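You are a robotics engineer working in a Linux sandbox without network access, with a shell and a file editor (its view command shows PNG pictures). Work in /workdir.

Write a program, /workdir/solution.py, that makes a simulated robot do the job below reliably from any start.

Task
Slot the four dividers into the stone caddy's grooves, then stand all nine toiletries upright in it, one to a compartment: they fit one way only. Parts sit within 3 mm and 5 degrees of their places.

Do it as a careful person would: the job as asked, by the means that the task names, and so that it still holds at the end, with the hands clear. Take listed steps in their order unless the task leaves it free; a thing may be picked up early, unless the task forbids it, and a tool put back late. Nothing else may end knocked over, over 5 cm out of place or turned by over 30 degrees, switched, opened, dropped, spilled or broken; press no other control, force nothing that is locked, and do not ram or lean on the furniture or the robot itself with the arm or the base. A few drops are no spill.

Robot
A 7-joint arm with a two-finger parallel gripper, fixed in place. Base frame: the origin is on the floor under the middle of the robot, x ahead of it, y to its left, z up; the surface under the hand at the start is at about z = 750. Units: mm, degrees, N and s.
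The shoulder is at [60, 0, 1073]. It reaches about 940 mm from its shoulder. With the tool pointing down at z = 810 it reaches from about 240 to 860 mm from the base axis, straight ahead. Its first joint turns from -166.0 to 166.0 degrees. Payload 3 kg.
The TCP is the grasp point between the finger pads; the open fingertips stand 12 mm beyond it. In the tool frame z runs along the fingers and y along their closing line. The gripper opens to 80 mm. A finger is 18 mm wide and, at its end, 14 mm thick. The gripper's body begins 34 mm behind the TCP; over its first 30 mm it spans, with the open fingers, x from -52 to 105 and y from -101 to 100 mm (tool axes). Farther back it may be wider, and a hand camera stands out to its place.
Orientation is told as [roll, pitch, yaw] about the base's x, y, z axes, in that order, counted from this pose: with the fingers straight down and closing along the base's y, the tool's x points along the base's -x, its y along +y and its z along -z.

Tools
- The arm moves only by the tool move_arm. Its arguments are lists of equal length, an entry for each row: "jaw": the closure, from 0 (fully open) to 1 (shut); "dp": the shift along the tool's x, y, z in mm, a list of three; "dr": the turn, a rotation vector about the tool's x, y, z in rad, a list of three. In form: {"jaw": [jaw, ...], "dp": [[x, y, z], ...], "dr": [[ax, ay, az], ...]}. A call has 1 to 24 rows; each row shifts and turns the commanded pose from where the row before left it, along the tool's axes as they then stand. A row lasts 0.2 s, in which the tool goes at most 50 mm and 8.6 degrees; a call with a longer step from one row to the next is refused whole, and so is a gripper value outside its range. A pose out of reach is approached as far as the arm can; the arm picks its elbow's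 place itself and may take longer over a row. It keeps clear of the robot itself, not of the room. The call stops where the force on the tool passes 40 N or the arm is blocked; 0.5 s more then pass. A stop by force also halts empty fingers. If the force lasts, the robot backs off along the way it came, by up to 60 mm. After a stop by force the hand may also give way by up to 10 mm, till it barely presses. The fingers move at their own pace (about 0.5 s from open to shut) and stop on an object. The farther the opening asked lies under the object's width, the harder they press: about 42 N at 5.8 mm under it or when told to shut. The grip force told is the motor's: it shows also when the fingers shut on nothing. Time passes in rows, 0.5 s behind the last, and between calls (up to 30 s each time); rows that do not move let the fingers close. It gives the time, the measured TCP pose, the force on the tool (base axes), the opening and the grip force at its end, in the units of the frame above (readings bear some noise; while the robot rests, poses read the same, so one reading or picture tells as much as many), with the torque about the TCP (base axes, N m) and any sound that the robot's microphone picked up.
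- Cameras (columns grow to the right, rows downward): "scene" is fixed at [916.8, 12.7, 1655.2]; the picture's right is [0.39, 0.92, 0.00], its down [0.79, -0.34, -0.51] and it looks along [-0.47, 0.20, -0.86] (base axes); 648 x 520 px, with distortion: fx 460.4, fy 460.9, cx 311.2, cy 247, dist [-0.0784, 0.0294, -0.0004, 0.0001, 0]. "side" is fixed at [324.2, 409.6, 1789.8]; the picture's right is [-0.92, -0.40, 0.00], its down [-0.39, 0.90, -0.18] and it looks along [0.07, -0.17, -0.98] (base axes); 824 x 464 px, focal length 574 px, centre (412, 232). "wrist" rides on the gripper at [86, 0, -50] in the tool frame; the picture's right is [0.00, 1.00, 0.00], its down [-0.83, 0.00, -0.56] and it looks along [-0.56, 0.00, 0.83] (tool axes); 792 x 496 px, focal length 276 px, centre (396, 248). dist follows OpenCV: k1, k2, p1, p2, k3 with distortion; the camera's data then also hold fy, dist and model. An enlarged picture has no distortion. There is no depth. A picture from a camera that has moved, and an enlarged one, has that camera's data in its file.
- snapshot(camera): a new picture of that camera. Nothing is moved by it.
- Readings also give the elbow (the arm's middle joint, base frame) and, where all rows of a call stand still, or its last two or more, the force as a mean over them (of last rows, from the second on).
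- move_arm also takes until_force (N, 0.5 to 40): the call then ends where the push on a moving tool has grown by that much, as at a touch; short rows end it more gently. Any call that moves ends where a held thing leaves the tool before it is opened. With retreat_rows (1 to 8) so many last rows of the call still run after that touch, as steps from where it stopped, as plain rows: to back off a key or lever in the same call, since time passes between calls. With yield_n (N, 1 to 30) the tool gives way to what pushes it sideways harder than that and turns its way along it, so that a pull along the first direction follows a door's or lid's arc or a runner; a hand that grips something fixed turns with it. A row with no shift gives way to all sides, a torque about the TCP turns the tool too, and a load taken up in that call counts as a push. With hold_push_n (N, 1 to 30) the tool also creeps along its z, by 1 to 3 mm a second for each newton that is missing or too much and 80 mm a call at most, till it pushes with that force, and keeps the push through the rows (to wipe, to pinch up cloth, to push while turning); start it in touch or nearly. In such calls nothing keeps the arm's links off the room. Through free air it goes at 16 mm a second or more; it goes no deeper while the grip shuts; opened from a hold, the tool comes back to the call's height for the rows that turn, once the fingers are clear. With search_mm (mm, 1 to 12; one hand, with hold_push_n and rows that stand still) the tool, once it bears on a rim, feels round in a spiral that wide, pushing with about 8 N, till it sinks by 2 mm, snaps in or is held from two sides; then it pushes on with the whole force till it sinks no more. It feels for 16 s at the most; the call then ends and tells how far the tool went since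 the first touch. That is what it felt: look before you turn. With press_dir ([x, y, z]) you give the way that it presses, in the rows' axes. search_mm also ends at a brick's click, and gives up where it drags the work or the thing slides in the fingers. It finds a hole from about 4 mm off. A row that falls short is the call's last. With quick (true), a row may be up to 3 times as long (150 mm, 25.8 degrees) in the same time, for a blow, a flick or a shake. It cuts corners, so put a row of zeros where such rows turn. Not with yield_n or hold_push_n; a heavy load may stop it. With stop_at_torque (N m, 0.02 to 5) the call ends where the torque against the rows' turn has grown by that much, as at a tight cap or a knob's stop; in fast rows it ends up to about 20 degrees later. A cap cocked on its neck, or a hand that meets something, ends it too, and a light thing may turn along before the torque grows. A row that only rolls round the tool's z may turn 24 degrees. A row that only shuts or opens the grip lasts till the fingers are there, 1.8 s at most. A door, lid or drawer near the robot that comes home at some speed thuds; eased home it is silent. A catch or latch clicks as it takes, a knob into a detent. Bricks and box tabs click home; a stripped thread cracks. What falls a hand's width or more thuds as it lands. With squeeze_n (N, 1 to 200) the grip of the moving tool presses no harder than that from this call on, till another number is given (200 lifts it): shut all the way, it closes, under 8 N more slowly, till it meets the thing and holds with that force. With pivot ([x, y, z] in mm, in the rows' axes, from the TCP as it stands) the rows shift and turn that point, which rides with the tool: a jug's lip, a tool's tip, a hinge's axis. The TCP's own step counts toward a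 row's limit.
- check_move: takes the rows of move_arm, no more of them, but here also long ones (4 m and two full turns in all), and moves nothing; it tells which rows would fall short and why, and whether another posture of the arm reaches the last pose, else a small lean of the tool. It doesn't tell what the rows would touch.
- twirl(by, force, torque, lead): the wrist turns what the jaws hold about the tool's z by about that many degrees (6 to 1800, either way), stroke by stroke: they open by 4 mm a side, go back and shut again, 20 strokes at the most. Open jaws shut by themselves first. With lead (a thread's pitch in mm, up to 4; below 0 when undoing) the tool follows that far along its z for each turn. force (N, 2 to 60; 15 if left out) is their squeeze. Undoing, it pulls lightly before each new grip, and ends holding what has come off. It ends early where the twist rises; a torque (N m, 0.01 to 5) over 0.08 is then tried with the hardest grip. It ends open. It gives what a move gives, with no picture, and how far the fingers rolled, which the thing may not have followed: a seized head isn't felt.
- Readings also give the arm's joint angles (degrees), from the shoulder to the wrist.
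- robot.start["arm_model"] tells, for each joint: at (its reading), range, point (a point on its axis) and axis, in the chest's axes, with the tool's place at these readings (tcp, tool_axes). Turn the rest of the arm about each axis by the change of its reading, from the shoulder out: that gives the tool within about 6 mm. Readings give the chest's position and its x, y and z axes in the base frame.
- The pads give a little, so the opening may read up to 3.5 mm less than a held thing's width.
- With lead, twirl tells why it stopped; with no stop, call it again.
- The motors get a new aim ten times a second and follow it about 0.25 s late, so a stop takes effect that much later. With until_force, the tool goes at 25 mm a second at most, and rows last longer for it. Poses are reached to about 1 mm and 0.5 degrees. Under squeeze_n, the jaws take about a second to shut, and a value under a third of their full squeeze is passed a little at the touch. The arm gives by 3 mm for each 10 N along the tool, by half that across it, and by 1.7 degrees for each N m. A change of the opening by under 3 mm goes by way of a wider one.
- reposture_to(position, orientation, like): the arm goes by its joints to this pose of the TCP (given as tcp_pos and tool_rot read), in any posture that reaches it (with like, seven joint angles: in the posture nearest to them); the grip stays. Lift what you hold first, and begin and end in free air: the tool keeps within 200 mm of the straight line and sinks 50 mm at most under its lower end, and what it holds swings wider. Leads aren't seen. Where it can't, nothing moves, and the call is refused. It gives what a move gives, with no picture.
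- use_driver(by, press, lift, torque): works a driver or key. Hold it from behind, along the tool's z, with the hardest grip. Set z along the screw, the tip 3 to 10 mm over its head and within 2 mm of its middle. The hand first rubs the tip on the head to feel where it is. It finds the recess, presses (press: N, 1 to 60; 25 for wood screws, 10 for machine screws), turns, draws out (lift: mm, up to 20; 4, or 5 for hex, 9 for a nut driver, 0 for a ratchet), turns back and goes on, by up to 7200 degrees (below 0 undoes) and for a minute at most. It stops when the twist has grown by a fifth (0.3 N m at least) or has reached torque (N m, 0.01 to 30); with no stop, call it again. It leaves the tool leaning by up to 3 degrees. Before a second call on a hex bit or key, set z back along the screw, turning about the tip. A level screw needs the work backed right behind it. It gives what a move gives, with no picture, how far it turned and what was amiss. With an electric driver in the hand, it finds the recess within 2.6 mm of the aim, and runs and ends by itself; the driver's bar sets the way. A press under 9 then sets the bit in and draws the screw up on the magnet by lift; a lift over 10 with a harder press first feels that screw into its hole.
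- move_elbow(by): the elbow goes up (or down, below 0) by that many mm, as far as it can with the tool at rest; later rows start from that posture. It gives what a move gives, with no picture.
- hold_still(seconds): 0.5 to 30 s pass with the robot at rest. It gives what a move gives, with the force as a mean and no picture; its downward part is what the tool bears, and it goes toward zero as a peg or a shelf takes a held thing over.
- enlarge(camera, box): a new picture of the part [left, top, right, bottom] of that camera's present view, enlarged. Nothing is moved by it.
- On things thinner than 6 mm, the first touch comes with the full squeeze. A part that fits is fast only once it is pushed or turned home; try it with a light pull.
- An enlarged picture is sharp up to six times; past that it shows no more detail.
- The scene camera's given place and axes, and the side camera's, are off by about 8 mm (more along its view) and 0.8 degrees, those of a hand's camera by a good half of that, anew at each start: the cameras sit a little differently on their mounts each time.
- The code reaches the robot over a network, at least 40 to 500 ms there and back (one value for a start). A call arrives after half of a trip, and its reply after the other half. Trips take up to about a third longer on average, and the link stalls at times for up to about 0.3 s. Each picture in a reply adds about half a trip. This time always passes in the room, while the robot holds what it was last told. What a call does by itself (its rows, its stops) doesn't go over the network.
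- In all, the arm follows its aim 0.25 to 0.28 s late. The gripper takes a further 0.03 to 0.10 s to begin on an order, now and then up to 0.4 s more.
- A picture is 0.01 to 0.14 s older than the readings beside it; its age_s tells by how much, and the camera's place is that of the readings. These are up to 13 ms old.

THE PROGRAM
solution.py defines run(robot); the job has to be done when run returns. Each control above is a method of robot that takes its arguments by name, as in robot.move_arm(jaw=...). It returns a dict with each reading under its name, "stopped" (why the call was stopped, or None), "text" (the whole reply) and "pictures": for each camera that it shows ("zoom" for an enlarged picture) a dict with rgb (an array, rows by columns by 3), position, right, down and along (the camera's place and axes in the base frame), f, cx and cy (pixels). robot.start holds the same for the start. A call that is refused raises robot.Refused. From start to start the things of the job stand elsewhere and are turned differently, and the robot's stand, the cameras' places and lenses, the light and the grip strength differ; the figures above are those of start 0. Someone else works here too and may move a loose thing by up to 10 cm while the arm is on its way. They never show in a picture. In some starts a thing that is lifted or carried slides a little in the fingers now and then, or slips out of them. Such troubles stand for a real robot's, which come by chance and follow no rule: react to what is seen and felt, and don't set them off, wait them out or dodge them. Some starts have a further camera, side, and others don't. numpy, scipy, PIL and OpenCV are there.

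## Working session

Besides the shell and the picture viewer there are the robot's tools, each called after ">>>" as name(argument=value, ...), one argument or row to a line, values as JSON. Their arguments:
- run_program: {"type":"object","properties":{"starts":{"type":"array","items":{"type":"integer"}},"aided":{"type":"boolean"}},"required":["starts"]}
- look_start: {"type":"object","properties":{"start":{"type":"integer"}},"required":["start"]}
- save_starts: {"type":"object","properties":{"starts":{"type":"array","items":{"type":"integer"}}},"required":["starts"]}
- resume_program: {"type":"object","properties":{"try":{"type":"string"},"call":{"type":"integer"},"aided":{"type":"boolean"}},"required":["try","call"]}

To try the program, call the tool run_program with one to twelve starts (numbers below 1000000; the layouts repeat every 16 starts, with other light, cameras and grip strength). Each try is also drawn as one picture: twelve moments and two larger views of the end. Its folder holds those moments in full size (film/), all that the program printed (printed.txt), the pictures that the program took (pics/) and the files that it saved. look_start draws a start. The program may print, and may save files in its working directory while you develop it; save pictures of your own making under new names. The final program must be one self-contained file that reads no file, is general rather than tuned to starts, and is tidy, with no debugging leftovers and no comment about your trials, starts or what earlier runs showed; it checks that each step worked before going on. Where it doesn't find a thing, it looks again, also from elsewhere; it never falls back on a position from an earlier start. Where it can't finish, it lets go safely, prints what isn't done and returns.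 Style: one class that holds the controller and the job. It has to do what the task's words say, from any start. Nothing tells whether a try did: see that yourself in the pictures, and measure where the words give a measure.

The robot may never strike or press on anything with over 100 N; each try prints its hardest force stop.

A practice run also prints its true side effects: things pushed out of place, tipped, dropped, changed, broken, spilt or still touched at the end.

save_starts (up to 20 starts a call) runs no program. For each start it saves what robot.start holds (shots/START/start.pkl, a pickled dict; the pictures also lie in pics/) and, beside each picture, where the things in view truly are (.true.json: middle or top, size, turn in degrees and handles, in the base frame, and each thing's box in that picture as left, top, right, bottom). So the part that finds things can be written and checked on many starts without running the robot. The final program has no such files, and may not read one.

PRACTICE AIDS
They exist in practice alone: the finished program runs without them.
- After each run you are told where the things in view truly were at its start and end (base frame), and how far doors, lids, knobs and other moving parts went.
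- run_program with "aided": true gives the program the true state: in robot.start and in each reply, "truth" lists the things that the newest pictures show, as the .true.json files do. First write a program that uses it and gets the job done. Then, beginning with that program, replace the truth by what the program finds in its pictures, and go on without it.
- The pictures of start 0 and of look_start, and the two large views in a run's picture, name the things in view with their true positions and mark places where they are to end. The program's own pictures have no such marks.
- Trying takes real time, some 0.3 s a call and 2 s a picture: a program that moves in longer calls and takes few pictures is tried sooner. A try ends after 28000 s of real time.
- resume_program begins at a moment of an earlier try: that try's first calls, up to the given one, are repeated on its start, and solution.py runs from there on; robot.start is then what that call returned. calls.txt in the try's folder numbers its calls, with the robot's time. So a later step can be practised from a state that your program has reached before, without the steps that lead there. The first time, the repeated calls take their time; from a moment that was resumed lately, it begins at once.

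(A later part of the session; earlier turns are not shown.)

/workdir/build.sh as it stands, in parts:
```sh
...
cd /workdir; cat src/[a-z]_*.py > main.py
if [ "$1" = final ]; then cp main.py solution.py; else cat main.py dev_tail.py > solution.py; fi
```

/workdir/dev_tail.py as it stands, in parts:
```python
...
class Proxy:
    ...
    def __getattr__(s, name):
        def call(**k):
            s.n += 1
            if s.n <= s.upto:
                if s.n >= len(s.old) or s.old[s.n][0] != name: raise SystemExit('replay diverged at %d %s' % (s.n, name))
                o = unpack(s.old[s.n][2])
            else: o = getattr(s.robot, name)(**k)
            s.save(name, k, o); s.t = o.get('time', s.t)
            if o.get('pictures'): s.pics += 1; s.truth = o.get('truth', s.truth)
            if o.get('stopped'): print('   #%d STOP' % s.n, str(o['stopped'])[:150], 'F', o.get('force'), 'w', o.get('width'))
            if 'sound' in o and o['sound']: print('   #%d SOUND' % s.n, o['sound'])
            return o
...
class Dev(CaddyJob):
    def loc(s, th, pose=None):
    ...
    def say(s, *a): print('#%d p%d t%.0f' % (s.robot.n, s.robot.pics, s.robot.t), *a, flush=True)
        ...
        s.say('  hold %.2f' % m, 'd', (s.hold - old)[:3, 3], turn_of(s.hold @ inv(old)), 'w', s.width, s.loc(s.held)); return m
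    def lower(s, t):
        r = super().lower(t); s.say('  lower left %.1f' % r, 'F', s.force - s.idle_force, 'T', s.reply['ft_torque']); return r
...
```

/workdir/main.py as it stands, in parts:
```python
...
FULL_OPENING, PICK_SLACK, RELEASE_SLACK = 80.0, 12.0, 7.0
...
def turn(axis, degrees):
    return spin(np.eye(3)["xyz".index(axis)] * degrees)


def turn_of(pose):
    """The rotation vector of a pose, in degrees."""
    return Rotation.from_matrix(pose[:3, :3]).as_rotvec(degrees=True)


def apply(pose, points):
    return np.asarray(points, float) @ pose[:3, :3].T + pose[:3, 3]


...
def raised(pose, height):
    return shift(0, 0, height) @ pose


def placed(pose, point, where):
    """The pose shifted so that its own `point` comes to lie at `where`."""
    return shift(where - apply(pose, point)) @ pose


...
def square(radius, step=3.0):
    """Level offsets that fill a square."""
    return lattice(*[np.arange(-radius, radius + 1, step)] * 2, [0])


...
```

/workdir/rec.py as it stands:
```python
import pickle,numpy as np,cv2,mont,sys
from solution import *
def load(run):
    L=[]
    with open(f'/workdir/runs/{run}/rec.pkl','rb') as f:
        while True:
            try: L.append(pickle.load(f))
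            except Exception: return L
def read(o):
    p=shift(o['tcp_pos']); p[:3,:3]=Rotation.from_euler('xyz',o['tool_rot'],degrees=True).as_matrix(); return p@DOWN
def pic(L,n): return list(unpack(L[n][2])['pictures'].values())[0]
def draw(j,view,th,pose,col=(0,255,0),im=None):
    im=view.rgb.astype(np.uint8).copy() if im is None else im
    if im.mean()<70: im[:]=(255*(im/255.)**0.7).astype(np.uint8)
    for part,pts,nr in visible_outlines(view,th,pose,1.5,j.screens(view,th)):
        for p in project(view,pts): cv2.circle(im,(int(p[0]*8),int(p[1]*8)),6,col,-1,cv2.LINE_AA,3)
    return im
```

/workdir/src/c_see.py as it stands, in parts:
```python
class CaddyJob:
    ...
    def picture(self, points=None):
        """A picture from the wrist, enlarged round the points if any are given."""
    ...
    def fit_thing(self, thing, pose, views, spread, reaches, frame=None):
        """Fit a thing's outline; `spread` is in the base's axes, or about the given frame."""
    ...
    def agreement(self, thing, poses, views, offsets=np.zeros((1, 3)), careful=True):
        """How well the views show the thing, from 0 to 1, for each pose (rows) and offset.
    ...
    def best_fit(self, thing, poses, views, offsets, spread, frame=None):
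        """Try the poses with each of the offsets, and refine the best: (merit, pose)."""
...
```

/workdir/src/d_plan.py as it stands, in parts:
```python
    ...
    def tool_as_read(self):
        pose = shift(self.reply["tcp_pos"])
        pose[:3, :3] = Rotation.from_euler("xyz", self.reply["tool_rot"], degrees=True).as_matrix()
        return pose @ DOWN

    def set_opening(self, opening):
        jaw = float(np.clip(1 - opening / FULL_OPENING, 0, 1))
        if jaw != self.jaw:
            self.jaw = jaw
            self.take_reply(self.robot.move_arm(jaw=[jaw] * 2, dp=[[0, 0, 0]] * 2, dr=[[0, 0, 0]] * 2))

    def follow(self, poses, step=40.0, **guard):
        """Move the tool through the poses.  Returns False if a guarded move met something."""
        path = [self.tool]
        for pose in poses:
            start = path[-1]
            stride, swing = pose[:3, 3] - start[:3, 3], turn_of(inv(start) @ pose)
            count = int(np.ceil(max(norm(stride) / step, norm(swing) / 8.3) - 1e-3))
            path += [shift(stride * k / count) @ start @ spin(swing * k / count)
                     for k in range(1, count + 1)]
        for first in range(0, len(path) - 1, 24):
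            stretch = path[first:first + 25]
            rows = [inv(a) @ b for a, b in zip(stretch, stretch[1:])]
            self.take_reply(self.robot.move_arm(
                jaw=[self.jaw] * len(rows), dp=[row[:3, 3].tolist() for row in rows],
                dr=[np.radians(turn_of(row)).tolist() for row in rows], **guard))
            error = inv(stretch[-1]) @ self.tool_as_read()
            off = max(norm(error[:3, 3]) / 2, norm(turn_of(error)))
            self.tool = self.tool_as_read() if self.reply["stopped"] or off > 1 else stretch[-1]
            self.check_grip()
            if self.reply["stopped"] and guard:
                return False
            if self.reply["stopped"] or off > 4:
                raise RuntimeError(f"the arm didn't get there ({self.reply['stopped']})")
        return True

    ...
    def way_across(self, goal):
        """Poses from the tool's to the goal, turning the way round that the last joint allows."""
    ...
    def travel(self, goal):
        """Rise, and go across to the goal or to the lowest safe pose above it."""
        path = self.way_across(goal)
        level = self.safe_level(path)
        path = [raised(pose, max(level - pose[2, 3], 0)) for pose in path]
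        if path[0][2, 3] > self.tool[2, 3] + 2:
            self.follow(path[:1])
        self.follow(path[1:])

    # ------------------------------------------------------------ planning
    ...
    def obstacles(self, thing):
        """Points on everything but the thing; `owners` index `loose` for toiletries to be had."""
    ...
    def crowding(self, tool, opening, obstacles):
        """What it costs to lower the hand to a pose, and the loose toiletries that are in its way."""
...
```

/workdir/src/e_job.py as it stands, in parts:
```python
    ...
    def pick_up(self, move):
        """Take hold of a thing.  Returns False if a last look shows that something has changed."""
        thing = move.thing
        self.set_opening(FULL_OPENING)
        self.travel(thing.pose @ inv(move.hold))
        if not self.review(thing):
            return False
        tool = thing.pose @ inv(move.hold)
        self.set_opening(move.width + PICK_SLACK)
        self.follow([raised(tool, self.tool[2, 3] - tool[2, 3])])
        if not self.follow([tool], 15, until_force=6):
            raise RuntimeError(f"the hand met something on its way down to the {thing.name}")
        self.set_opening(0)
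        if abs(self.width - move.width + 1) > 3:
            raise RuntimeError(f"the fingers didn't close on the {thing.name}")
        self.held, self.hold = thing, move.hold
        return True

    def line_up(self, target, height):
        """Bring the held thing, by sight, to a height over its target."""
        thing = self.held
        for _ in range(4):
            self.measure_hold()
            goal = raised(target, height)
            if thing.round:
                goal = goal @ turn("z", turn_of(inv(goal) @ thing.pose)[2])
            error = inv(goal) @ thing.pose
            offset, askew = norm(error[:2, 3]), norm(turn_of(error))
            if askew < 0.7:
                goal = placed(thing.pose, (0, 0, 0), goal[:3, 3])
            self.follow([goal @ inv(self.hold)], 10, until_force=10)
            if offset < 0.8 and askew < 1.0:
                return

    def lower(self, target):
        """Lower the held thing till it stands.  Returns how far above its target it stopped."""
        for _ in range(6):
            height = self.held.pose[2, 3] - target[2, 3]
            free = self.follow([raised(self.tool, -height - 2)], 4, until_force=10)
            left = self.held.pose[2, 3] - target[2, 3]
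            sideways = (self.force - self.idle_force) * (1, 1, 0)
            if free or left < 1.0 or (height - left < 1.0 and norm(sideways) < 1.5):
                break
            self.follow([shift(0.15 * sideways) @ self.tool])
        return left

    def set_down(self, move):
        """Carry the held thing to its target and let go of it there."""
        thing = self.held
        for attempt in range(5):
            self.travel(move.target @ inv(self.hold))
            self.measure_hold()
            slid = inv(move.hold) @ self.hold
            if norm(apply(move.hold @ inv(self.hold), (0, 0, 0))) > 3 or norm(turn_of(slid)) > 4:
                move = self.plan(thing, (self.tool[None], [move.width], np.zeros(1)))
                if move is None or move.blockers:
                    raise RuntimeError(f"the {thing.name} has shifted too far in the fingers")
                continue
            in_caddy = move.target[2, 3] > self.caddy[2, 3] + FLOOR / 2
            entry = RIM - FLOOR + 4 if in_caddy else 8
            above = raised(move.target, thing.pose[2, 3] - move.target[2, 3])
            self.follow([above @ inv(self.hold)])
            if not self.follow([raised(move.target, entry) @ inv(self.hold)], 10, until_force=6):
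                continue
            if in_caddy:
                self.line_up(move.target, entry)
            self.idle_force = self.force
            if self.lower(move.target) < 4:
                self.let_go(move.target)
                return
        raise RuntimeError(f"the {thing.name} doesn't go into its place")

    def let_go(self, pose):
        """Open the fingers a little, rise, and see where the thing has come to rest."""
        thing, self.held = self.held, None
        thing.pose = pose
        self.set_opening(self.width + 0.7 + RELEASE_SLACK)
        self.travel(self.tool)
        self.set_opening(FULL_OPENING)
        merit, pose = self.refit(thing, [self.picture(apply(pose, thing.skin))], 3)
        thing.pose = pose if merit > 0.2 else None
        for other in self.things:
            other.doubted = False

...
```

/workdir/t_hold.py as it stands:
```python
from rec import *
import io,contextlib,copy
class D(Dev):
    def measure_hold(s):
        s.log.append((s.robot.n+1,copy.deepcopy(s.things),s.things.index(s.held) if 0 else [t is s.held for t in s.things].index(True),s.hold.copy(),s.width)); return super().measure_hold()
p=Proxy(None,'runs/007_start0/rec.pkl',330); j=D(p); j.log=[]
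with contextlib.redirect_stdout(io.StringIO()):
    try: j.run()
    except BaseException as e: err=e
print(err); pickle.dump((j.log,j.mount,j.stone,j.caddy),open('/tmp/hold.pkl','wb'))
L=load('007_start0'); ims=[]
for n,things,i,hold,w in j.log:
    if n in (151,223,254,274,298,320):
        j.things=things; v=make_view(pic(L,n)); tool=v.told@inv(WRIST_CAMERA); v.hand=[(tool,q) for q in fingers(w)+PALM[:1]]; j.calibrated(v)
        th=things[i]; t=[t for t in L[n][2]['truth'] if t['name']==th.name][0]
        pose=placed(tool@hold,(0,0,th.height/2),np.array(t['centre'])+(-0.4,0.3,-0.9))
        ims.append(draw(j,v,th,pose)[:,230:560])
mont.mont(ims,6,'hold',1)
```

View /workdir/v/hold.png

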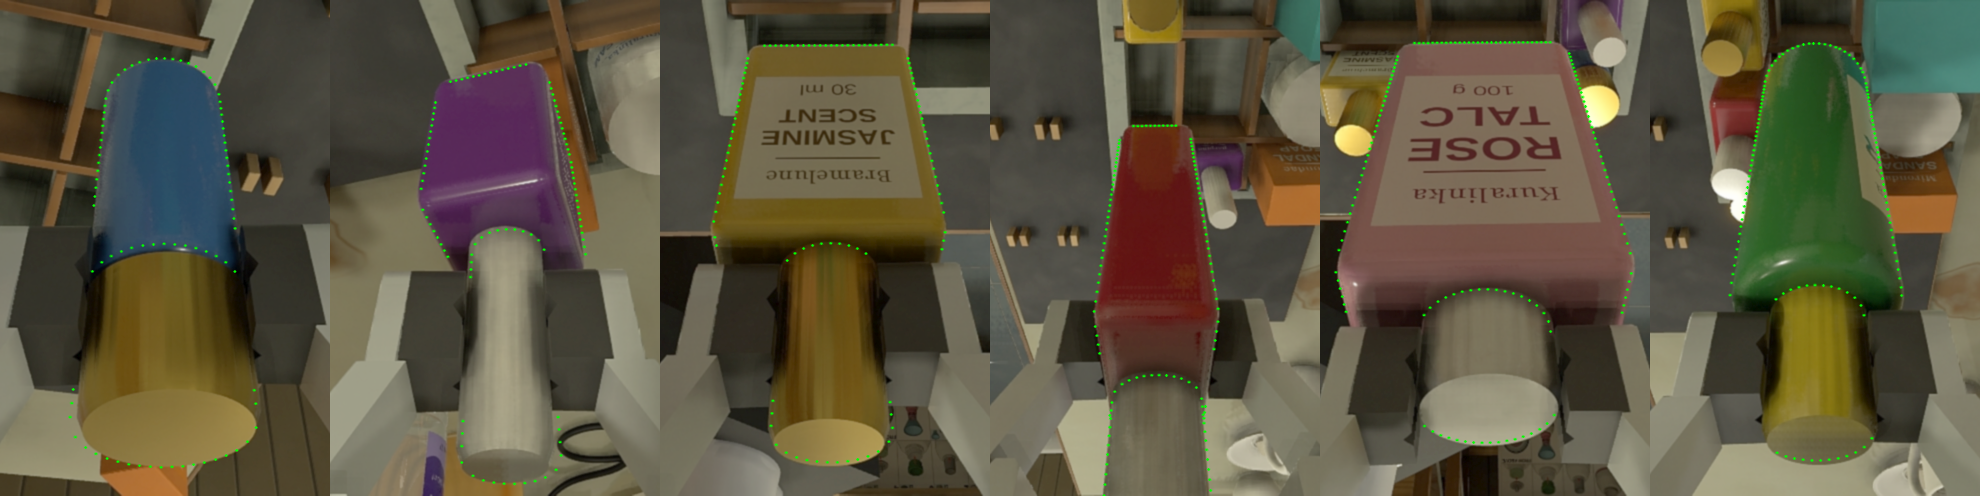

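```bash
cd /workdir
python3 - <<'EOF'
s=open('src/d_plan.py').read()
s=s.replace('''        for first in range(0, len(path) - 1, 24):
''','''        if len(path) > 1 and not guard:
            path += path[-1:] * 3       # rows that stand still, in which the arm catches up
        for first in range(0, len(path) - 1, 24):
''')
s=s.replace('''            off = max(norm(error[:3, 3]) / 2, norm(turn_of(error)))
            self.tool = self.tool_as_read() if self.reply["stopped"] or off > 1 else stretch[-1]
''','''            astray = norm(error[:3, 3]) > 12 or norm(turn_of(error)) > 5
            self.tool = self.tool_as_read() if self.reply["stopped"] or astray else stretch[-1]
''')
s=s.replace('''self.reply["stopped"] or off > 4:''','''self.reply["stopped"] or astray:''')
s=s.replace('''        if path[0][2, 3] > self.tool[2, 3] + 2:
            self.follow(path[:1])
        self.follow(path[1:])
''','''        rise = path[0][2, 3] - self.tool[2, 3]
        if rise > 2:
            self.follow([raised(self.tool, height) for height in (3, 8, 15, 23, 32, 45, 65)
                         if height < rise] + path[:1], 25)
        if norm(path[-1] - self.tool) > 0.01 and goal is not start:
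            self.follow(path[1:])
''').replace('''        path = self.way_across(goal)
        level''','''        start, path = self.tool, self.way_across(goal)
        level''')
s=s.replace("if norm(path[-1] - self.tool) > 0.01 and goal is not start:","if goal is not start:")
open('src/d_plan.py','w').write(s)

s=open('src/c_see.py').read()
a=s.index('    def measure_hold')
s=s[:a]+'''    def measure_hold(self, resting=False):
        """See how the held thing sits in the fingers, in which it may have slid or swung."""
        thing = self.held
        views = [self.picture(apply(self.tool @ self.hold, thing.skin))]
        spread = (1.5, 0.7, 0.3, 0.4, 0.3, 1) if resting else (0.7, 0.5, 0.7, 0.4, 0.5, 1)
        pose, support = self.fit_thing(thing, self.tool @ self.hold, views, spread,
                                       (3, 2, 1, 0.6), self.tool)
        merit = support * self.agreement(thing, [pose], views)[0].item()
        if not resting:
            swung = [self.tool @ turn("y", pitch) @ self.hold for pitch in range(-30, 31, 3)]
            slides = square(18, 2)[:, [0, 2, 1]] @ self.tool[:3, :3].T
            other = self.best_fit(thing, swung, views, slides, (2, 0.5, 2, 0.5, 2, 2), self.tool)
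            self.debug = (merit, other[0], (inv(self.tool) @ other[1] - self.hold)[:3, 3], turn_of(inv(self.tool) @ other[1] @ inv(self.hold)))
            if other[0] > merit + 0.12:
                merit, pose = other
        if merit > 0.2:
            self.hold, thing.pose = inv(self.tool) @ pose, pose
        return merit
'''
open('src/c_see.py','w').write(s)

s=open('src/e_job.py').read()
s=s.replace('''        self.held, self.hold = thing, move.hold
        return True
''','''        self.held, self.hold = thing, move.hold
        self.measure_hold(resting=True)
        return True
''')
a=s.index('    def line_up'); b=s.index('    def lower')
s=s[:a]+'''    def line_up(self, target, height):
        """Bring the held thing to a height over its target, by the camera's exact pose."""
        thing = self.held
        goal = raised(target, height)
        if thing.round:
            goal = goal @ turn("z", turn_of(inv(goal) @ thing.pose)[2])
        if not self.follow([goal @ inv(self.hold)], 10, until_force=6):
            return False
        self.picture(goal[None, :3, 3])
        thing.pose = self.tool @ self.hold
        if norm(turn_of(inv(goal) @ thing.pose)) < 0.8:
            goal = placed(thing.pose, (0, 0, 0), goal[:3, 3])
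        return self.follow([goal @ inv(self.hold)], 10, until_force=6)

'''+s[b:]
s=s.replace('''            if not self.follow([raised(move.target, entry) @ inv(self.hold)], 10, until_force=6):
                continue
            if in_caddy:
                self.line_up(move.target, entry)
''','''            if not self.line_up(move.target, entry):
                continue
''')
s=s.replace('''        self.set_opening(self.width + 0.7 + RELEASE_SLACK)
''','''        roomy = self.crowding(self.tool, self.width + 2 * RELEASE_SLACK, self.obstacles(thing))[0] < 4
        self.set_opening(self.width + 0.7 + RELEASE_SLACK * (2 if roomy else 1))
''')
s=s.replace("-height - 2)], 4","-height - 1.5)], 4")
open('src/e_job.py','w').write(s)

s=open('dev_tail.py').read()
a=s.index('    def measure_hold'); b=s.index('    def lower')
s=s[:a]+'''    def measure_hold(s, **k):
        old = s.hold; s.debug = None; m = super().measure_hold(**k)
        s.say('  hold %.2f' % m, 'd', (s.hold - old)[:3, 3], turn_of(s.hold @ inv(old)), 'w', s.width, s.loc(s.held).split('yaw')[-1], '| %.2f %.2f %s %s' % s.debug if s.debug else ''); return m
'''+s[b:]
s=s.replace("""str(o['stopped'])[:150]""","""str(o['stopped']).replace('the force on the tool changed by as much as was asked','touch').split('; the comm')[0][:150]""")
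open('dev_tail.py','w').write(s)
EOF
./build.sh
```

```text
(no output)
```

>>> run_program(
  starts=[1,2,5,7,10],
  aided=true,
)

```text
start 1: the program ran to its end; ended at 722 s after 395 calls; force stops 0; side effects: none; picture: runs/008_start1/film.png
truly, at the start (base frame, mm): long divider middle [453.0, 227.0, 774.0], turned -45.0 degrees; short divider middle [595.0, 86.0, 774.0], turned 135.0 degrees; long divider middle [624.0, 115.0, 774.0], turned 135.0 degrees; short divider middle [483.0, 257.0, 774.0], turned -45.0 degrees; cold cream jar middle [807.0, -83.0, 775.0], turned -14.0 degrees; lip balm middle [332.0, 350.0, 791.0], turned 133.0 degrees; soap carton middle [403.0, 535.0, 785.0], turned 116.0 degrees; cotton bud box middle [768.0, 96.0, 799.0], turned 168.0 degrees; nail polish middle [673.0, 124.0, 799.0], turned -3.0 degrees; scent bottle middle [511.0, 363.0, 804.0], turned -14.0 degrees; rose water bottle middle [818.0, 324.0, 762.0], turned -26.0 degrees; talc tin middle [725.0, 175.0, 816.0], turned -39.0 degrees; hair oil bottle middle [447.0, 393.0, 819.0], turned 164.0 degrees; black work board middle [605.0, 237.0, 760.0], turned -45.0 degrees; stone caddy middle [640.0, 272.0, 779.0], turned -45.0 degrees
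truly, at the end (base frame, mm): long divider middle [615.0, 247.0, 784.0], turned -45.0 degrees; short divider middle [622.0, 290.0, 784.0], turned 45.0 degrees; long divider middle [646.0, 279.0, 784.0], turned -45.0 degrees; short divider middle [667.0, 245.0, 784.0], turned 45.0 degrees; cold cream jar middle [672.0, 294.0, 794.0], turned 32.0 degrees; lip balm middle [645.0, 196.0, 801.0], turned 93.0 degrees; soap carton middle [706.0, 258.0, 804.0], turned 135.0 degrees; cotton bud box middle [631.0, 335.0, 809.0], turned 135.0 degrees; nail polish middle [668.0, 222.0, 809.0], turned -45.0 degrees; scent bottle middle [569.0, 272.0, 814.0], turned -45.0 degrees; rose water bottle middle [608.0, 233.0, 820.0], turned -45.0 degrees; talc tin middle [636.0, 260.0, 826.0], turned -45.0 degrees; hair oil bottle middle [595.0, 300.0, 829.0], turned 147.0 degrees; stone caddy middle [640.0, 272.0, 779.0], turned -45.0 degrees; black work board middle [604.0, 236.0, 760.0], turned -45.0 degrees; mug middle [1036.0, 46.0, 797.0], turned -80.0 degrees
truly, parts that move: cutlery drawer slides from 0 (shut) to 310 (open) mm: 0 at the start, 0 to 0 on the way, 0 at the end
Setback: the rose water bottle slipped out of the fingers.
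There is no way to move the long divider.
There is no way to move the long divider.
Not in the caddy: long divider
calls 395 pics 114 sim 721.8 real 489 cpu 36

start 2: the program ran to its end; ended at 1635 s after 998 calls; force stops 0; side effects: none; picture: runs/008_start2/film.png
truly, at the start (base frame, mm): long divider middle [210.0, 531.0, 774.0], turned 0.0 degrees; short divider middle [410.0, 531.0, 774.0], turned 180.0 degrees; long divider middle [410.0, 573.0, 774.0], turned -180.0 degrees; short divider middle [210.0, 573.0, 774.0], turned 0.0 degrees; cold cream jar middle [563.0, 528.0, 784.0], turned 64.0 degrees; lip balm middle [101.0, 582.0, 791.0], turned -79.0 degrees; soap carton middle [444.0, 650.0, 794.0], turned -148.0 degrees; cotton bud box middle [552.0, 715.0, 799.0], turned -158.0 degrees; nail polish middle [532.0, 612.0, 799.0], turned -126.0 degrees; scent bottle middle [75.0, 680.0, 804.0], turned 131.0 degrees; rose water bottle middle [202.0, 823.0, 801.0], turned -16.0 degrees; talc tin middle [151.0, 700.0, 816.0], turned 132.0 degrees; hair oil bottle middle [86.0, 509.0, 819.0], turned -153.0 degrees; right wardrobe door middle [-390.0, 744.0, 1231.0], turned to 0.0 degrees (shut 0.0, open 86.0)
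truly, at the end (base frame, mm): long divider middle [310.0, 660.0, 784.0], turned 0.0 degrees; short divider middle [349.0, 695.0, 784.0], turned 90.0 degrees; long divider middle [310.0, 704.0, 784.0], turned 0.0 degrees; short divider middle [285.0, 695.0, 784.0], turned 90.0 degrees; cold cream jar middle [364.0, 682.0, 821.0], turned 103.0 degrees; lip balm middle [367.0, 644.0, 801.0], turned -99.0 degrees; soap carton middle [367.0, 733.0, 804.0], turned -180.0 degrees; cotton bud box middle [259.0, 733.0, 809.0], turned -180.0 degrees; nail polish middle [81.0, 567.0, 773.0], turned 62.0 degrees; scent bottle middle [75.0, 680.0, 804.0], turned 131.0 degrees; rose water bottle middle [202.0, 823.0, 801.0], turned -16.0 degrees; talc tin middle [151.0, 700.0, 816.0], turned 132.0 degrees; hair oil bottle middle [95.0, 194.0, 64.0], turned 175.0 degrees; black work board middle [310.0, 645.0, 760.0], turned 0.0 degrees; stone caddy middle [310.0, 695.0, 779.0], turned 0.0 degrees; face cloth middle [-43.0, 974.0, 764.0], its own corners [[4.0, 839.0, 773.0], [-87.0, 841.0, 773.0], [-86.0, 1103.0, 770.0], [6.0, 1100.0, 767.0]], 36% lying open
truly, parts that move: right wardrobe door turns from 0 (shut) to 86 (open) degrees: 0 at the start, 0 to 0 on the way, 0 at the end; cutlery drawer slides from 0 (shut) to 310 (open) mm: 0 at the start, 0 to 0 on the way, 0 at the end; sundries drawer slides from 0 (shut) to 310 (open) mm: 0 at the start, 0 to 0 on the way, 0 at the end
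Setback: the long divider has shifted too far in the fingers.
Setback: the long divider has shifted too far in the fingers.
Setback: the long divider has shifted too far in the fingers.
Setback: the short divider has shifted too far in the fingers.
Setback: the short divider doesn't go into its place.
Setback: the short divider has shifted too far in the fingers.
Setback: the cold cream jar slipped out of the fingers.
Setback: the soap carton doesn't go into its place.
Setback: the nail polish doesn't go into its place.
Setback: the nail polish doesn't go into its place.
Traceback (most recent call last):
Traceback (most recent call last):
calls 998 pics 359 sim 1634.5 real 1174 cpu 127

start 5: the program ran to its end; ended at 474 s after 267 calls; force stops 0; side effects: none; picture: runs/008_start5/film.png
truly, at the start (base frame, mm): long divider middle [489.0, 192.0, 774.0], turned -45.0 degrees; short divider middle [630.0, 50.0, 774.0], turned 135.0 degrees; long divider middle [660.0, 80.0, 774.0], turned 135.0 degrees; short divider middle [518.0, 221.0, 774.0], turned -45.0 degrees; cold cream jar middle [916.0, -62.0, 775.0], turned 4.0 degrees; lip balm middle [319.0, 351.0, 762.0], turned 43.0 degrees; soap carton middle [537.0, 311.0, 794.0], turned 35.0 degrees; cotton bud box middle [812.0, 69.0, 799.0], turned -23.0 degrees; nail polish middle [872.0, 105.0, 799.0], turned 10.0 degrees; scent bottle middle [429.0, 468.0, 795.0], turned -51.0 degrees; rose water bottle middle [892.0, 209.0, 801.0], turned 68.0 degrees; talc tin middle [614.0, 363.0, 816.0], turned -61.0 degrees; hair oil bottle middle [504.0, 449.0, 819.0], turned -31.0 degrees; stone caddy middle [675.0, 237.0, 779.0], turned -45.0 degrees; black work board middle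 [640.0, 202.0, 760.0], turned -45.0 degrees; face cloth middle [623.0, 684.0, 764.0], its own corners [[561.0, 555.0, 773.0], [498.0, 621.0, 773.0], [684.0, 806.0, 770.0], [746.0, 738.0, 767.0]], 36% lying open
truly, at the end (base frame, mm): long divider middle [682.0, 243.0, 784.0], turned -45.0 degrees; short divider middle [630.0, 50.0, 774.0], turned 135.0 degrees; long divider middle [671.0, 108.0, 768.0], turned 147.0 degrees; short divider middle [518.0, 221.0, 774.0], turned -45.0 degrees; cold cream jar middle [916.0, -62.0, 775.0], turned 4.0 degrees; lip balm middle [319.0, 351.0, 762.0], turned 43.0 degrees; soap carton middle [537.0, 311.0, 794.0], turned 35.0 degrees; cotton bud box middle [812.0, 69.0, 799.0], turned -23.0 degrees; nail polish middle [872.0, 105.0, 799.0], turned 10.0 degrees; scent bottle middle [429.0, 468.0, 795.0], turned -51.0 degrees; rose water bottle middle [892.0, 209.0, 801.0], turned 68.0 degrees; talc tin middle [614.0, 363.0, 816.0], turned -61.0 degrees; hair oil bottle middle [504.0, 449.0, 819.0], turned -31.0 degrees; stone caddy middle [675.0, 237.0, 779.0], turned -45.0 degrees; black work board middle [640.0, 202.0, 760.0], turned -45.0 degrees; mug middle [1071.0, 11.0, 797.0], turned -80.0 degrees
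truly, parts that move: cutlery drawer slides from 0 (shut) to 310 (open) mm: 0 at the start, 0 to 0 on the way, 0 at the end
Setback: the long divider slipped out of the fingers.
There is no way to move the long divider.
There is no way to move the long divider.
There is no way to move the long divider.
Not in the caddy: long divider, short divider, short divider, cold cream jar, lip balm, soap carton, cotton bud box, nail polish, scent bottle, rose w
calls 267 pics 122 sim 473.7 real 284 cpu 37

start 7: the program ran to its end; ended at 151 s after 39 calls; force stops 0; side effects: none; picture: runs/008_start7/film.png
truly, at the start (base frame, mm): long divider middle [453.0, 298.0, 774.0], turned -45.0 degrees; short divider middle [595.0, 156.0, 774.0], turned 135.0 degrees; long divider middle [624.0, 186.0, 774.0], turned 135.0 degrees; short divider middle [483.0, 327.0, 774.0], turned -45.0 degrees; cold cream jar middle [880.0, 127.0, 775.0], turned -15.0 degrees; lip balm middle [392.0, 564.0, 782.0], turned -10.0 degrees; soap carton middle [510.0, 523.0, 794.0], turned 47.0 degrees; cotton bud box middle [868.0, 59.0, 771.0], turned 158.0 degrees; nail polish middle [698.0, 26.0, 799.0], turned 40.0 degrees; scent bottle middle [467.0, 421.0, 804.0], turned 4.0 degrees; rose water bottle middle [742.0, 418.0, 801.0], turned 126.0 degrees; talc tin middle [425.0, 625.0, 807.0], turned 50.0 degrees; hair oil bottle middle [358.0, 385.0, 819.0], turned -118.0 degrees; black work board middle [605.0, 308.0, 760.0], turned -45.0 degrees; stone caddy middle [640.0, 343.0, 779.0], turned -45.0 degrees
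truly, at the end (base frame, mm): long divider middle [453.0, 298.0, 774.0], turned -45.0 degrees; short divider middle [595.0, 156.0, 774.0], turned 135.0 degrees; long divider middle [624.0, 186.0, 774.0], turned 135.0 degrees; short divider middle [483.0, 327.0, 774.0], turned -45.0 degrees; cold cream jar middle [880.0, 127.0, 775.0], turned -15.0 degrees; lip balm middle [392.0, 564.0, 782.0], turned -10.0 degrees; soap carton middle [510.0, 523.0, 794.0], turned 47.0 degrees; cotton bud box middle [868.0, 59.0, 771.0], turned 158.0 degrees; nail polish middle [698.0, 26.0, 799.0], turned 40.0 degrees; scent bottle middle [467.0, 421.0, 804.0], turned 4.0 degrees; rose water bottle middle [742.0, 418.0, 801.0], turned 126.0 degrees; talc tin middle [425.0, 625.0, 807.0], turned 50.0 degrees; hair oil bottle middle [358.0, 385.0, 819.0], turned -118.0 degrees; kettle lid middle [844.0, 628.0, 925.0], turned 32.0 degrees; face cloth middle [588.0, 790.0, 764.0], its own corners [[525.0, 661.0, 773.0], [462.0, 727.0, 773.0], [648.0, 912.0, 770.0], [711.0, 844.0, 767.0]], 36% lying open; white tray middle [599.0, 781.0, 758.0], turned -42.0 degrees
truly, parts that move: cutlery drawer slides from 0 (shut) to 310 (open) mm: 0 at the start, 0 to 0 on the way, 0 at the end; right wardrobe door turns from 0 (shut) to 86 (open) degrees: 0 at the start, 0 to 0 on the way, 0 at the end
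Not done: the caddy wasn't found.
calls 39 pics 18 sim 149.8 real 131 cpu 65

start 10: the program ran to its end; ended at 1003 s after 510 calls; force stops 1, the hardest at 40 N; side effects: none; picture: runs/008_start10/film.png
truly, at the start (base frame, mm): long divider middle [559.0, 333.0, 774.0], turned -45.0 degrees; short divider middle [701.0, 192.0, 774.0], turned 135.0 degrees; long divider middle [730.0, 221.0, 774.0], turned 135.0 degrees; short divider middle [589.0, 363.0, 774.0], turned -45.0 degrees; cold cream jar middle [826.0, 134.0, 784.0], turned 70.0 degrees; lip balm middle [501.0, 434.0, 791.0], turned -17.0 degrees; soap carton middle [612.0, 563.0, 794.0], turned 17.0 degrees; cotton bud box middle [924.0, 59.0, 790.0], turned 58.0 degrees; nail polish middle [932.0, 256.0, 799.0], turned -153.0 degrees; scent bottle middle [517.0, 523.0, 804.0], turned 71.0 degrees; rose water bottle middle [787.0, 529.0, 801.0], turned 118.0 degrees; talc tin middle [591.0, 468.0, 816.0], turned 99.0 degrees; hair oil bottle middle [408.0, 540.0, 810.0], turned -169.0 degrees
truly, at the end (base frame, mm): long divider middle [722.0, 354.0, 784.0], turned -45.0 degrees; short divider middle [774.0, 351.0, 784.0], turned 45.0 degrees; long divider middle [753.0, 384.0, 784.0], turned -45.0 degrees; short divider middle [729.0, 396.0, 784.0], turned 45.0 degrees; cold cream jar middle [777.0, 402.0, 794.0], turned 87.0 degrees; lip balm middle [753.0, 301.0, 801.0], turned -40.0 degrees; soap carton middle [813.0, 365.0, 804.0], turned -45.0 degrees; cotton bud box middle [738.0, 440.0, 809.0], turned 135.0 degrees; nail polish middle [776.0, 328.0, 809.0], turned 135.0 degrees; scent bottle middle [674.0, 377.0, 814.0], turned 135.0 degrees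; rose water bottle middle [715.0, 339.0, 820.0], turned -44.0 degrees; talc tin middle [741.0, 365.0, 826.0], turned 135.0 degrees; hair oil bottle middle [701.0, 406.0, 829.0], turned 166.0 degrees; black work board middle [711.0, 343.0, 760.0], turned -45.0 degrees; stone caddy middle [746.0, 378.0, 779.0], turned -45.0 degrees
truly, parts that move: cutlery drawer slides from 0 (shut) to 310 (open) mm: 0 at the start, 0 to 0 on the way, 0 at the end
Setback: the short divider doesn't go into its place.
Setback: the rose water bottle doesn't go into its place.
There is no way to move the long divider.
There is no way to move the long divider.
Not in the caddy: long divider, short divider
calls 510 pics 132 sim 1001.9 real 703 cpu 33
```

```bash
cd /workdir && cp solution.py sol_008.py
echo ---- 5; sed -n '16,60p' runs/008_start5/out.txt | cut -c1-170 | grep -v "^      [crtlsnh].* ttilt 0$" | head -32; echo ---- 1; grep -n -B7 -A3 "slipped" runs/008_start1/out.txt | cut -c1-190; tail -12 runs/008_start1/out.txt | cut -c1-200; echo ---- 7; cut -c1-150 runs/008_start7/out.txt
```

```text
---- 5
#29 p14 t57 MOVE long divider to [-0.  9. 10.] cost 1.5 tilt 1/0 w 4 tcp [ 0. -0. 26.]
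#31 p15 t62   refit long divider 0.62 [ 100.3 -121.8   -0. ] tilt 0.0 yaw 179.9 ERR [-0.3 -0.2 -0.9] ttilt 0
#36 p16 t72   hold 0.43 d [ 0.4 -0.1 -0.1] [-0.2 -0.1 -0.1] w 3.5  179.8 ERR [ 1.5 -1.5 -1.4] ttilt 1 
   #38 STOP stopped in row 8: the held thing left the tool F [0.1, 1.0, 0.0] w 0.1
Setback: the long divider slipped out of the fingers.
#59 p25 t113 survey long=0.53 shor=0.42 shor=0.41 cold=0.81 lip =0.83 soap=0.83 cott=0.90 nail=0.68 scen=0.55 rose=0.57 talc=0.64 hair=0.63
      short divider [ 100.2 -164.3    0. ] tilt 0.0 yaw 179.9 ERR [-0.5 -0.1 -0.9] ttilt 180
      short divider [-100.2 -121.7    0. ] tilt 0.0 yaw 0.1 ERR [ 0.2  0.9 -0.9] ttilt 180
      lip balm [-301.8 -172.4    3.5] tilt 90.0 yaw -91.5 ERR [-1.1  1.1 -0.4] ttilt 90
#59 p25 t113 MOVE long divider to [-0.  9. 10.] cost 1.7 tilt 0/0 w 4 tcp [21. -0. 26.]
#61 p26 t117   refit long divider 0.63 [-100.2 -164.     0. ] tilt 0.0 yaw 0.0 ERR [-0.8  0.  -0.9] ttilt 0
#66 p27 t127   hold 0.72 d [0.6 0.3 0. ] [-0.2  0.   0. ] w 3.3  -0.0 ERR [ 0.3 -0.  -0.5] ttilt 0 
#69 p28 t133   hold 0.83 d [ 0.  -0.2  0.2] [0.2 0.  0.1] w 3.3  -0.1 ERR [ 0.9  0.3 -1. ] ttilt 0 | 0.83 0.82 [-0.2 -0.2  0.1] [ 0.2 -0.4  0.1]
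#74 p29 t140   lower left -1.5 F [-0.2  0.2  2.6] T [-0.04, -0.04, 0.0]
#78 p30 t146   refit long divider 0.87 [-1.7  9.8 10. ] tilt 0.0 yaw -0.1 ERR [-1.2  2.  -0.9] ttilt 0
#78 p30 t146 MOVE long divider to [ -0. -35.  10.] cost 4.3 tilt 0/0 w 4 tcp [21. -0. 26.]
#80 p31 t149   refit long divider 0.04 [ -91.8 -159.4   -0. ] tilt 0.0 yaw -0.1 ERR [-173.6   81.3    5.1] ttilt 118
#103 p42 t188 survey long=0.83 shor=0.44 shor=0.42 cold=0.85 lip =0.85 soap=0.80 cott=0.90 nail=0.66 scen=0.53 rose=0.55 talc=0.65 hair=0.63
      long divider [ 93.1 -99.5   2. ] tilt 5.9 yaw -168.0 ERR [ 0.2 -6.1  7. ] ttilt 118
      short divider [  99.8 -164.3    0. ] tilt 0.0 yaw -180.0 ERR [-0.8  0.1 -0.9] ttilt 180
      short divider [-100.  -121.8    0. ] tilt 0.0 yaw 0.1 ERR [ 0.2  0.7 -0.9] ttilt 180
      lip balm [-301.9 -172.3    3.5] tilt 90.0 yaw -91.4 ERR [-1.1  1.2 -0.4] ttilt 90
#103 p42 t188 MOVE long divider to [ -0. -35.  10.] cost 5.0 tilt 6/0 w 4 tcp [-21.  -0.  26.]
#105 p43 t192   refit long divider 0.26 [  89.2 -109.1    2. ] tilt 5.8 yaw -167.7 ERR [ -9.4 -10.    7. ] ttilt 118
#128 p54 t230 survey long=0.80 shor=0.43 shor=0.42 cold=0.85 lip =0.83 soap=0.83 cott=0.89 nail=0.68 scen=0.53 rose=0.55 talc=0.66 hair=0.62
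      long divider [ 92.7 -99.5   1.7] tilt 5.9 yaw -167.9 ERR [-0.  -5.7  6.7] ttilt 118
      short divider [ 100.  -164.2    0. ] tilt 0.0 yaw 179.9 ERR [-0.5  0.1 -0.9] ttilt 180
---- 1
106-#291 p82 t533   hold 0.72 d [-1.1  0.   0.2] [-0.1 -0.2  0.1] w 56.7  -134.0 ERR [-0.   0.9 -0.7] ttilt 90 
107-#294 p83 t540   hold 0.49 d [-0.1  0.   0.1] [ 0.2 -0.3  0. ] w 56.7  -135.0 ERR [ 0.2  0.3 -1.1] ttilt 0 | 0.49 0.48 [-0.8 -0.1  1.2] [ 0.2 -1.8  0. ]
108-#299 p84 t546   lower left -1.5 F [-0.4 -1.5  4.6] T [0.04, 0.08, 0.02]
109-#303 p85 t552 MOVE rose water bottle to [  7. -51.  10.] cost 0.6 tilt 0/0 w 20 tcp [-0. -0. 95.]
110-#305 p86 t556   refit rose water bottle 0.68 [ 253.6 -111.7    0. ] tilt 0.0 yaw -135.2 ERR [-0.1  0.1 -1.1] ttilt 0
111-#310 p87 t566   hold 0.70 d [ 0.9 -1.  -0.1] [ 0.5 -0.2 -0.2] w 19.3  -134.9 ERR [-0.1 -0.  -0.6] ttilt 0 
112-   #311 STOP stopped in row 10: the held thing left the tool F [0.5, 0.7, 0.0] w 0.0
113:Setback: the rose water bottle slipped out of the fingers.
114-#319 p90 t581 survey long=0.54 long=0.49 shor=0.46 shor=0.43 cold=0.91 lip =0.48 soap=0.83 cott=0.92 nail=0.86 scen=0.61 talc=0.69 hair=0.91 F:rose=0.64
115-      long divider [ 4.   9.1 10. ] tilt 0.0 yaw -0.4 ERR [ 3.3 -2.9 -1.1] ttilt 0
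116-      rose water bottle [ 252.  -112.1    0. ] tilt 0.5 yaw -131.5 ERR [-0.6  0.3 -1.1] ttilt 0
#373 p104 t680   lower left -1.5 F [-0.4 -0.2  4.6] T [-0.08, 0.05, -0.03]
#377 p105 t685   refit hair oil bottle 0.52 [-50.6 -12.1  10.1] tilt 0.0 yaw 29.2 ERR [ 0.7 -0.1 -1.1] ttilt 0
#383 p108 t696 survey cold=0.90 lip =0.49 soap=0.84 cott=0.92 nail=0.77 scen=0.57 rose=0.64 talc=0.76 hair=0.58
      long divider [ 4.   9.1 10. ] tilt 0.0 yaw -0.4 ERR [ 3.3 -2.9 -1.1] ttilt 0
There is no way to move the long divider.
#389 p111 t709 survey cold=0.90 lip =0.51 soap=0.82 cott=0.93 nail=0.76 scen=0.58 rose=0.64 talc=0.78 hair=0.59
      long divider [ 4.   9.1 10. ] tilt 0.0 yaw -0.4 ERR [ 3.3 -2.9 -1.1] ttilt 0
There is no way to move the long divider.
#395 p114 t722 survey cold=0.90 lip =0.46 soap=0.83 cott=0.93 nail=0.74 scen=0.56 rose=0.63 talc=0.76 hair=0.56
      long divider [ 4.   9.1 10. ] tilt 0.0 yaw -0.4 ERR [ 3.3 -2.9 -1.1] ttilt 0
Not in the caddy: long divider
calls 395 pics 114 sim 721.8 real 489 cpu 36
---- 7
#14 p7 t34 calib 6 0.78 [-3.1 -1.2  6.3] [640.  349.5 758.4] -44.55
#33 p16 t103 calib 5 1.10 [-1.8  0.5  4.1] [640.7 349.8 762.5] -45.16
Not done: the caddy wasn't found.
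calls 39 pics 18 sim 149.8 real 131 cpu 65
```

```bash
cd /workdir && grep -v "^      " runs/008_start2/out.txt | cut -c1-165 | head -48; grep -A14 Traceback runs/008_start2/out.txt | tail -9 | cut -c1-200; grep -v "^#.*move_arm.*jaw" runs/008_start5/calls.txt | head -3; python3 - <<'EOF'
import sys; sys.path.insert(0,'/workdir')
from rec import *
L=load('008_start5')
for n,(name,k,o) in enumerate(L[:80]):
    if o.get('stopped') and 'force on' not in o['stopped']: print(n,o['text'][:700])
EOF
```

```text
#14 p7 t31 calib 7 0.18 [-1.3 -5.4  6.9] [309.9 695.4 757.9] 0.15
#28 p14 t56 survey F:hair=0.66 F:talc=0.68 F:rose=0.61 F:scen=0.57 F:nail=0.74 F:cott=0.89 F:soap=0.85 F:lip =0.64 F:cold=0.83
#28 p14 t56 MOVE long divider to [ 0.  9. 10.] cost 4.0 tilt 10/10 w 4 tcp [28. -0. 26.]
#30 p15 t61   refit long divider 0.71 [  99.7 -122.2    0. ] tilt 0.0 yaw 180.0 ERR [-0.1  0.5 -1.1] ttilt 0
#35 p16 t71   hold 0.80 d [-0.5 -0.1  0.1] [ 0.  -0.1 -0. ] w 3.6  179.9 ERR [0.4 0.  0.5] ttilt 0 
#39 p17 t81   hold 0.85 d [-0.2  0.   0.5] [ 0.  -0.2  0. ] w 3.6  0.4 ERR [-0.4 -0.2 -0.4] ttilt 0 | 0.85 0.85 [0.3 0.1 3. ] [ 0.  -4.2  0.2]
   #44 STOP stopped in row 4: touch F [-0.5, -0.1, 0.2] w 3.7
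   #45 STOP stopped in row 4: touch F [-0.9, -2.7, 1.5] w 3.7
   #47 STOP stopped in row 4: touch F [0.2, -0.5, 1.5] w 3.7
   #49 STOP stopped in row 3: touch F [-0.3, -0.7, 0.6] w 3.7
#49 p18 t93   lower left 20.4 F [ 0.3 -0.4  1.2] T [-0.01, -0.03, -0.01]
#52 p19 t97   hold 0.86 d [ 8.3  0.1 14.9] [ -0.  -14.3   0. ] w 3.7  0.1 ERR [-17.6   0.2  -8.9] ttilt 11 | 0.54 0.86 [ 8.3  0.1 14.9] [ -0.  -14.3   0. ]
Setback: the long divider has shifted too far in the fingers.
   #53 STOP stopped in row 7: touch F [0.2, 0.2, -0.7] w 3.7
#63 p23 t116 survey long=0.70 long=0.50 shor=0.40 shor=0.46 cold=0.81 lip =0.58 soap=0.84 cott=0.89 nail=0.71 scen=0.58 rose=0.62 talc=0.67 hair=0.61
#63 p23 t116 MOVE long divider to [ 0.  9. 10.] cost 1.7 tilt 10/3 w 4 tcp [-7.  0. 26.]
#65 p24 t121   refit long divider 0.93 [ 2.6  9.8 18. ] tilt 13.2 yaw 0.3 ERR [-2.9  0.1 -8.5] ttilt 12
#65 p24 t121   refit long divider 0.39 [ -99.3 -160.1   -0. ] tilt 0.0 yaw -0.0 ERR [ 1.   4.1 -1.1] ttilt 0
#65 p24 t121 MOVE long divider to [ 0.  9. 10.] cost 1.7 tilt 10/3 w 4 tcp [-7. -0. 26.]
#67 p25 t124   refit long divider 0.91 [-3.   9.9 18. ] tilt 13.0 yaw 0.3 ERR [-8.5  0.2 -8.5] ttilt 12
#67 p25 t124   refit long divider 0.17 [ -99.2 -162.6    0. ] tilt 0.0 yaw 2.8 ERR [ 1.1  1.6 -1.1] ttilt 0
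#75 p29 t140 survey long=0.69 shor=0.37 shor=0.40 cold=0.78 lip =0.63 soap=0.85 cott=0.88 nail=0.74 scen=0.56 rose=0.60 talc=0.67 hair=0.66
#75 p29 t140 MOVE long divider to [ 0.  9. 10.] cost 1.7 tilt 10/3 w 4 tcp [-14.   0.  26.]
#77 p30 t144   refit long divider 0.94 [ 3.3  9.5 18.4] tilt 12.6 yaw 0.2 ERR [-2.1 -0.1 -8. ] ttilt 12
#77 p30 t144   refit short divider 0.31 [ -98.4 -118.2    0. ] tilt 0.0 yaw -0.0 ERR [ 1.9  4.  -1.1] ttilt 180
#77 p30 t144 MOVE long divider to [ 0.  9. 10.] cost 1.7 tilt 0/13 w 4 tcp [ 7.  0. 26.]
#80 p31 t151   refit long divider 0.91 [ 3.4  9.8 18.3] tilt 12.7 yaw 0.2 ERR [-2.   0.3 -8.1] ttilt 12
#85 p32 t160   hold 0.61 d [ 0.4  0.1 -0.1] [ 0.   0.  -0.1] w 3.5  0.4 ERR [-2.6 -0.  -8.2] ttilt 12 
#88 p33 t165   hold 0.64 d [-4.7 -0.2 -9.1] [-0.  -8.9  0.2] w 3.5  -0.2 ERR [-0.5 -0.1  0.7] ttilt 1 | 0.45 0.64 [-4.7 -0.2 -9.1] [-0.  -8.9  0.2]
#90 p34 t167   hold 0.63 d [ 0.1 -0.1 -0.1] [-0.   0.1  0.4] w 3.5  -0.5 ERR [ 0.1 -0.1  0.1] ttilt 10 | 0.63 0.42 [  7.4   0.2 -20.2] [  0.1 -26.3  -0.3]
   #92 STOP stopped in row 3: touch F [0.4, 0.2, 0.2] w 3.5
#95 p35 t173   hold 0.83 d [ 0.4  0.1 -0.1] [ 0.   0.2 -0.5] w 3.5  0.3 ERR [-0.3  0.3  0.9] ttilt 5 | 0.83 0.45 [ 1.8 -0.1 -0.6] [  0.  -17.1   0.3]
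   #100 STOP stopped in row 9: touch F [-0.5, -0.6, 0.4] w 3.5
#102 p36 t182   lower left -1.5 F [-0.3  0.2  1.9] T [-0.02, -0.11, -0.03]
#106 p37 t188   refit long divider 0.95 [-0.1  9.4 10. ] tilt 0.0 yaw 0.1 ERR [-0.2  0.8 -1.1] ttilt 0
#106 p37 t188 MOVE long divider to [  0. -35.  10.] cost 4.9 tilt 1/0 w 4 tcp [28. -0. 26.]
#108 p38 t191   refit long divider 0.73 [-100.5 -163.8    0. ] tilt 0.0 yaw -0.1 ERR [-0.2  0.4 -1.1] ttilt 0
#108 p38 t191   refit short divider 0.27 [ 100.8 -161.4   -0. ] tilt 0.0 yaw 177.6 ERR [ 1.1  3.3 -1.1] ttilt 180
#113 p39 t201   hold 0.50 d [ 0.1 -0.  -0.3] [-0.   0.2  0. ] w 3.6  0.0 ERR [-0.1 -0.1 -2.2] ttilt 0 
#116 p40 t206   hold 0.83 d [21.7 -0.1  0.6] [-0.   1.5 -0.2] w 3.6  0.3 ERR [-21.4   0.2  -3.4] ttilt 0 | 0.61 0.83 [21.7 -0.1  0.6] [-0.   1.5 -0.2]
#118 p41 t208   hold 0.81 d [ 0.3 -0.  -0.4] [-0.   0.3  0. ] w 3.6  -0.0 ERR [-22.1  -0.2  -3.5] ttilt 1 | 0.81 0.00 [23.2 -0.1 -0.1] [-0.  -1.9 -0. ]
   #123 STOP stopped in row 6: touch F [0.0, 0.0, -0.2] w 3.6
   #125 STOP stopped in row 4: touch F [-0.6, -0.4, 2.0] w 3.6
   #127 STOP stopped in row 3: touch F [-0.6, -0.8, 1.7] w 3.6
#127 p42 t219   lower left 19.8 F [-0.9  0.3  1.3] T [-0.04, -0.05, -0.04]
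#130 p43 t223   hold 0.76 d [16.6  0.  13.8] [-0.  -7.3 -0. ] w 3.6  0.2 ERR [-41.2   0.1 -12.8] ttilt 13 | 0.56 0.76 [16.6  0.  13.8] [-0.  -7.3 -0. ]
Setback: the long divider has shifted too far in the fingers.
   #131 STOP stopped in row 7: touch F [-0.2, -0.5, 0.4] w 3.6
    ~~~~~~~~~~~~~^^^^^^^
  File "solution.py", line 1406, in put_away
    self.recover()
    ~~~~~~~~~~~~^^
  File "solution.py", line 1376, in recover
    self.travel(move.target @ inv(self.hold))
    ~~~~~~~~~~~^^^^^^^^^^^^^^^^^^^^^^^^^^^^^^
  File "solution.py", line 1098, in travel
    self.follow(path[1:])
1 8.5 s move_arm
2 8.7 s snapshot
3 13.6 s move_arm
38 time: 76.7
tcp_pos: [665.6, 117.7, 838.7]
tool_rot: [-0.2, -0.1, -1.6]
force: [0.1, 1.0, 0.0]
ft_torque: [-0.06, -0.01, 0.0]
width: 0.1
grip_force: 26.5
joint angles: [20.4, 31.1, -9.6, 112.3, 7.8, 37.2, 7.5]
elbow: [284.9, 69.2, 1303.3]
joints allow a turn about the tool's z of: [140.0, -250.0]
chest position: [0.1, 0.0, 1072.9]
chest axes: [[1.0, 0.0, 0.0], [0.0, 1.0, 0.0], [0.0, 0.0, 1.0]]
stopped in row 8: the held thing left the tool; the commanded pose is now the measured one
```

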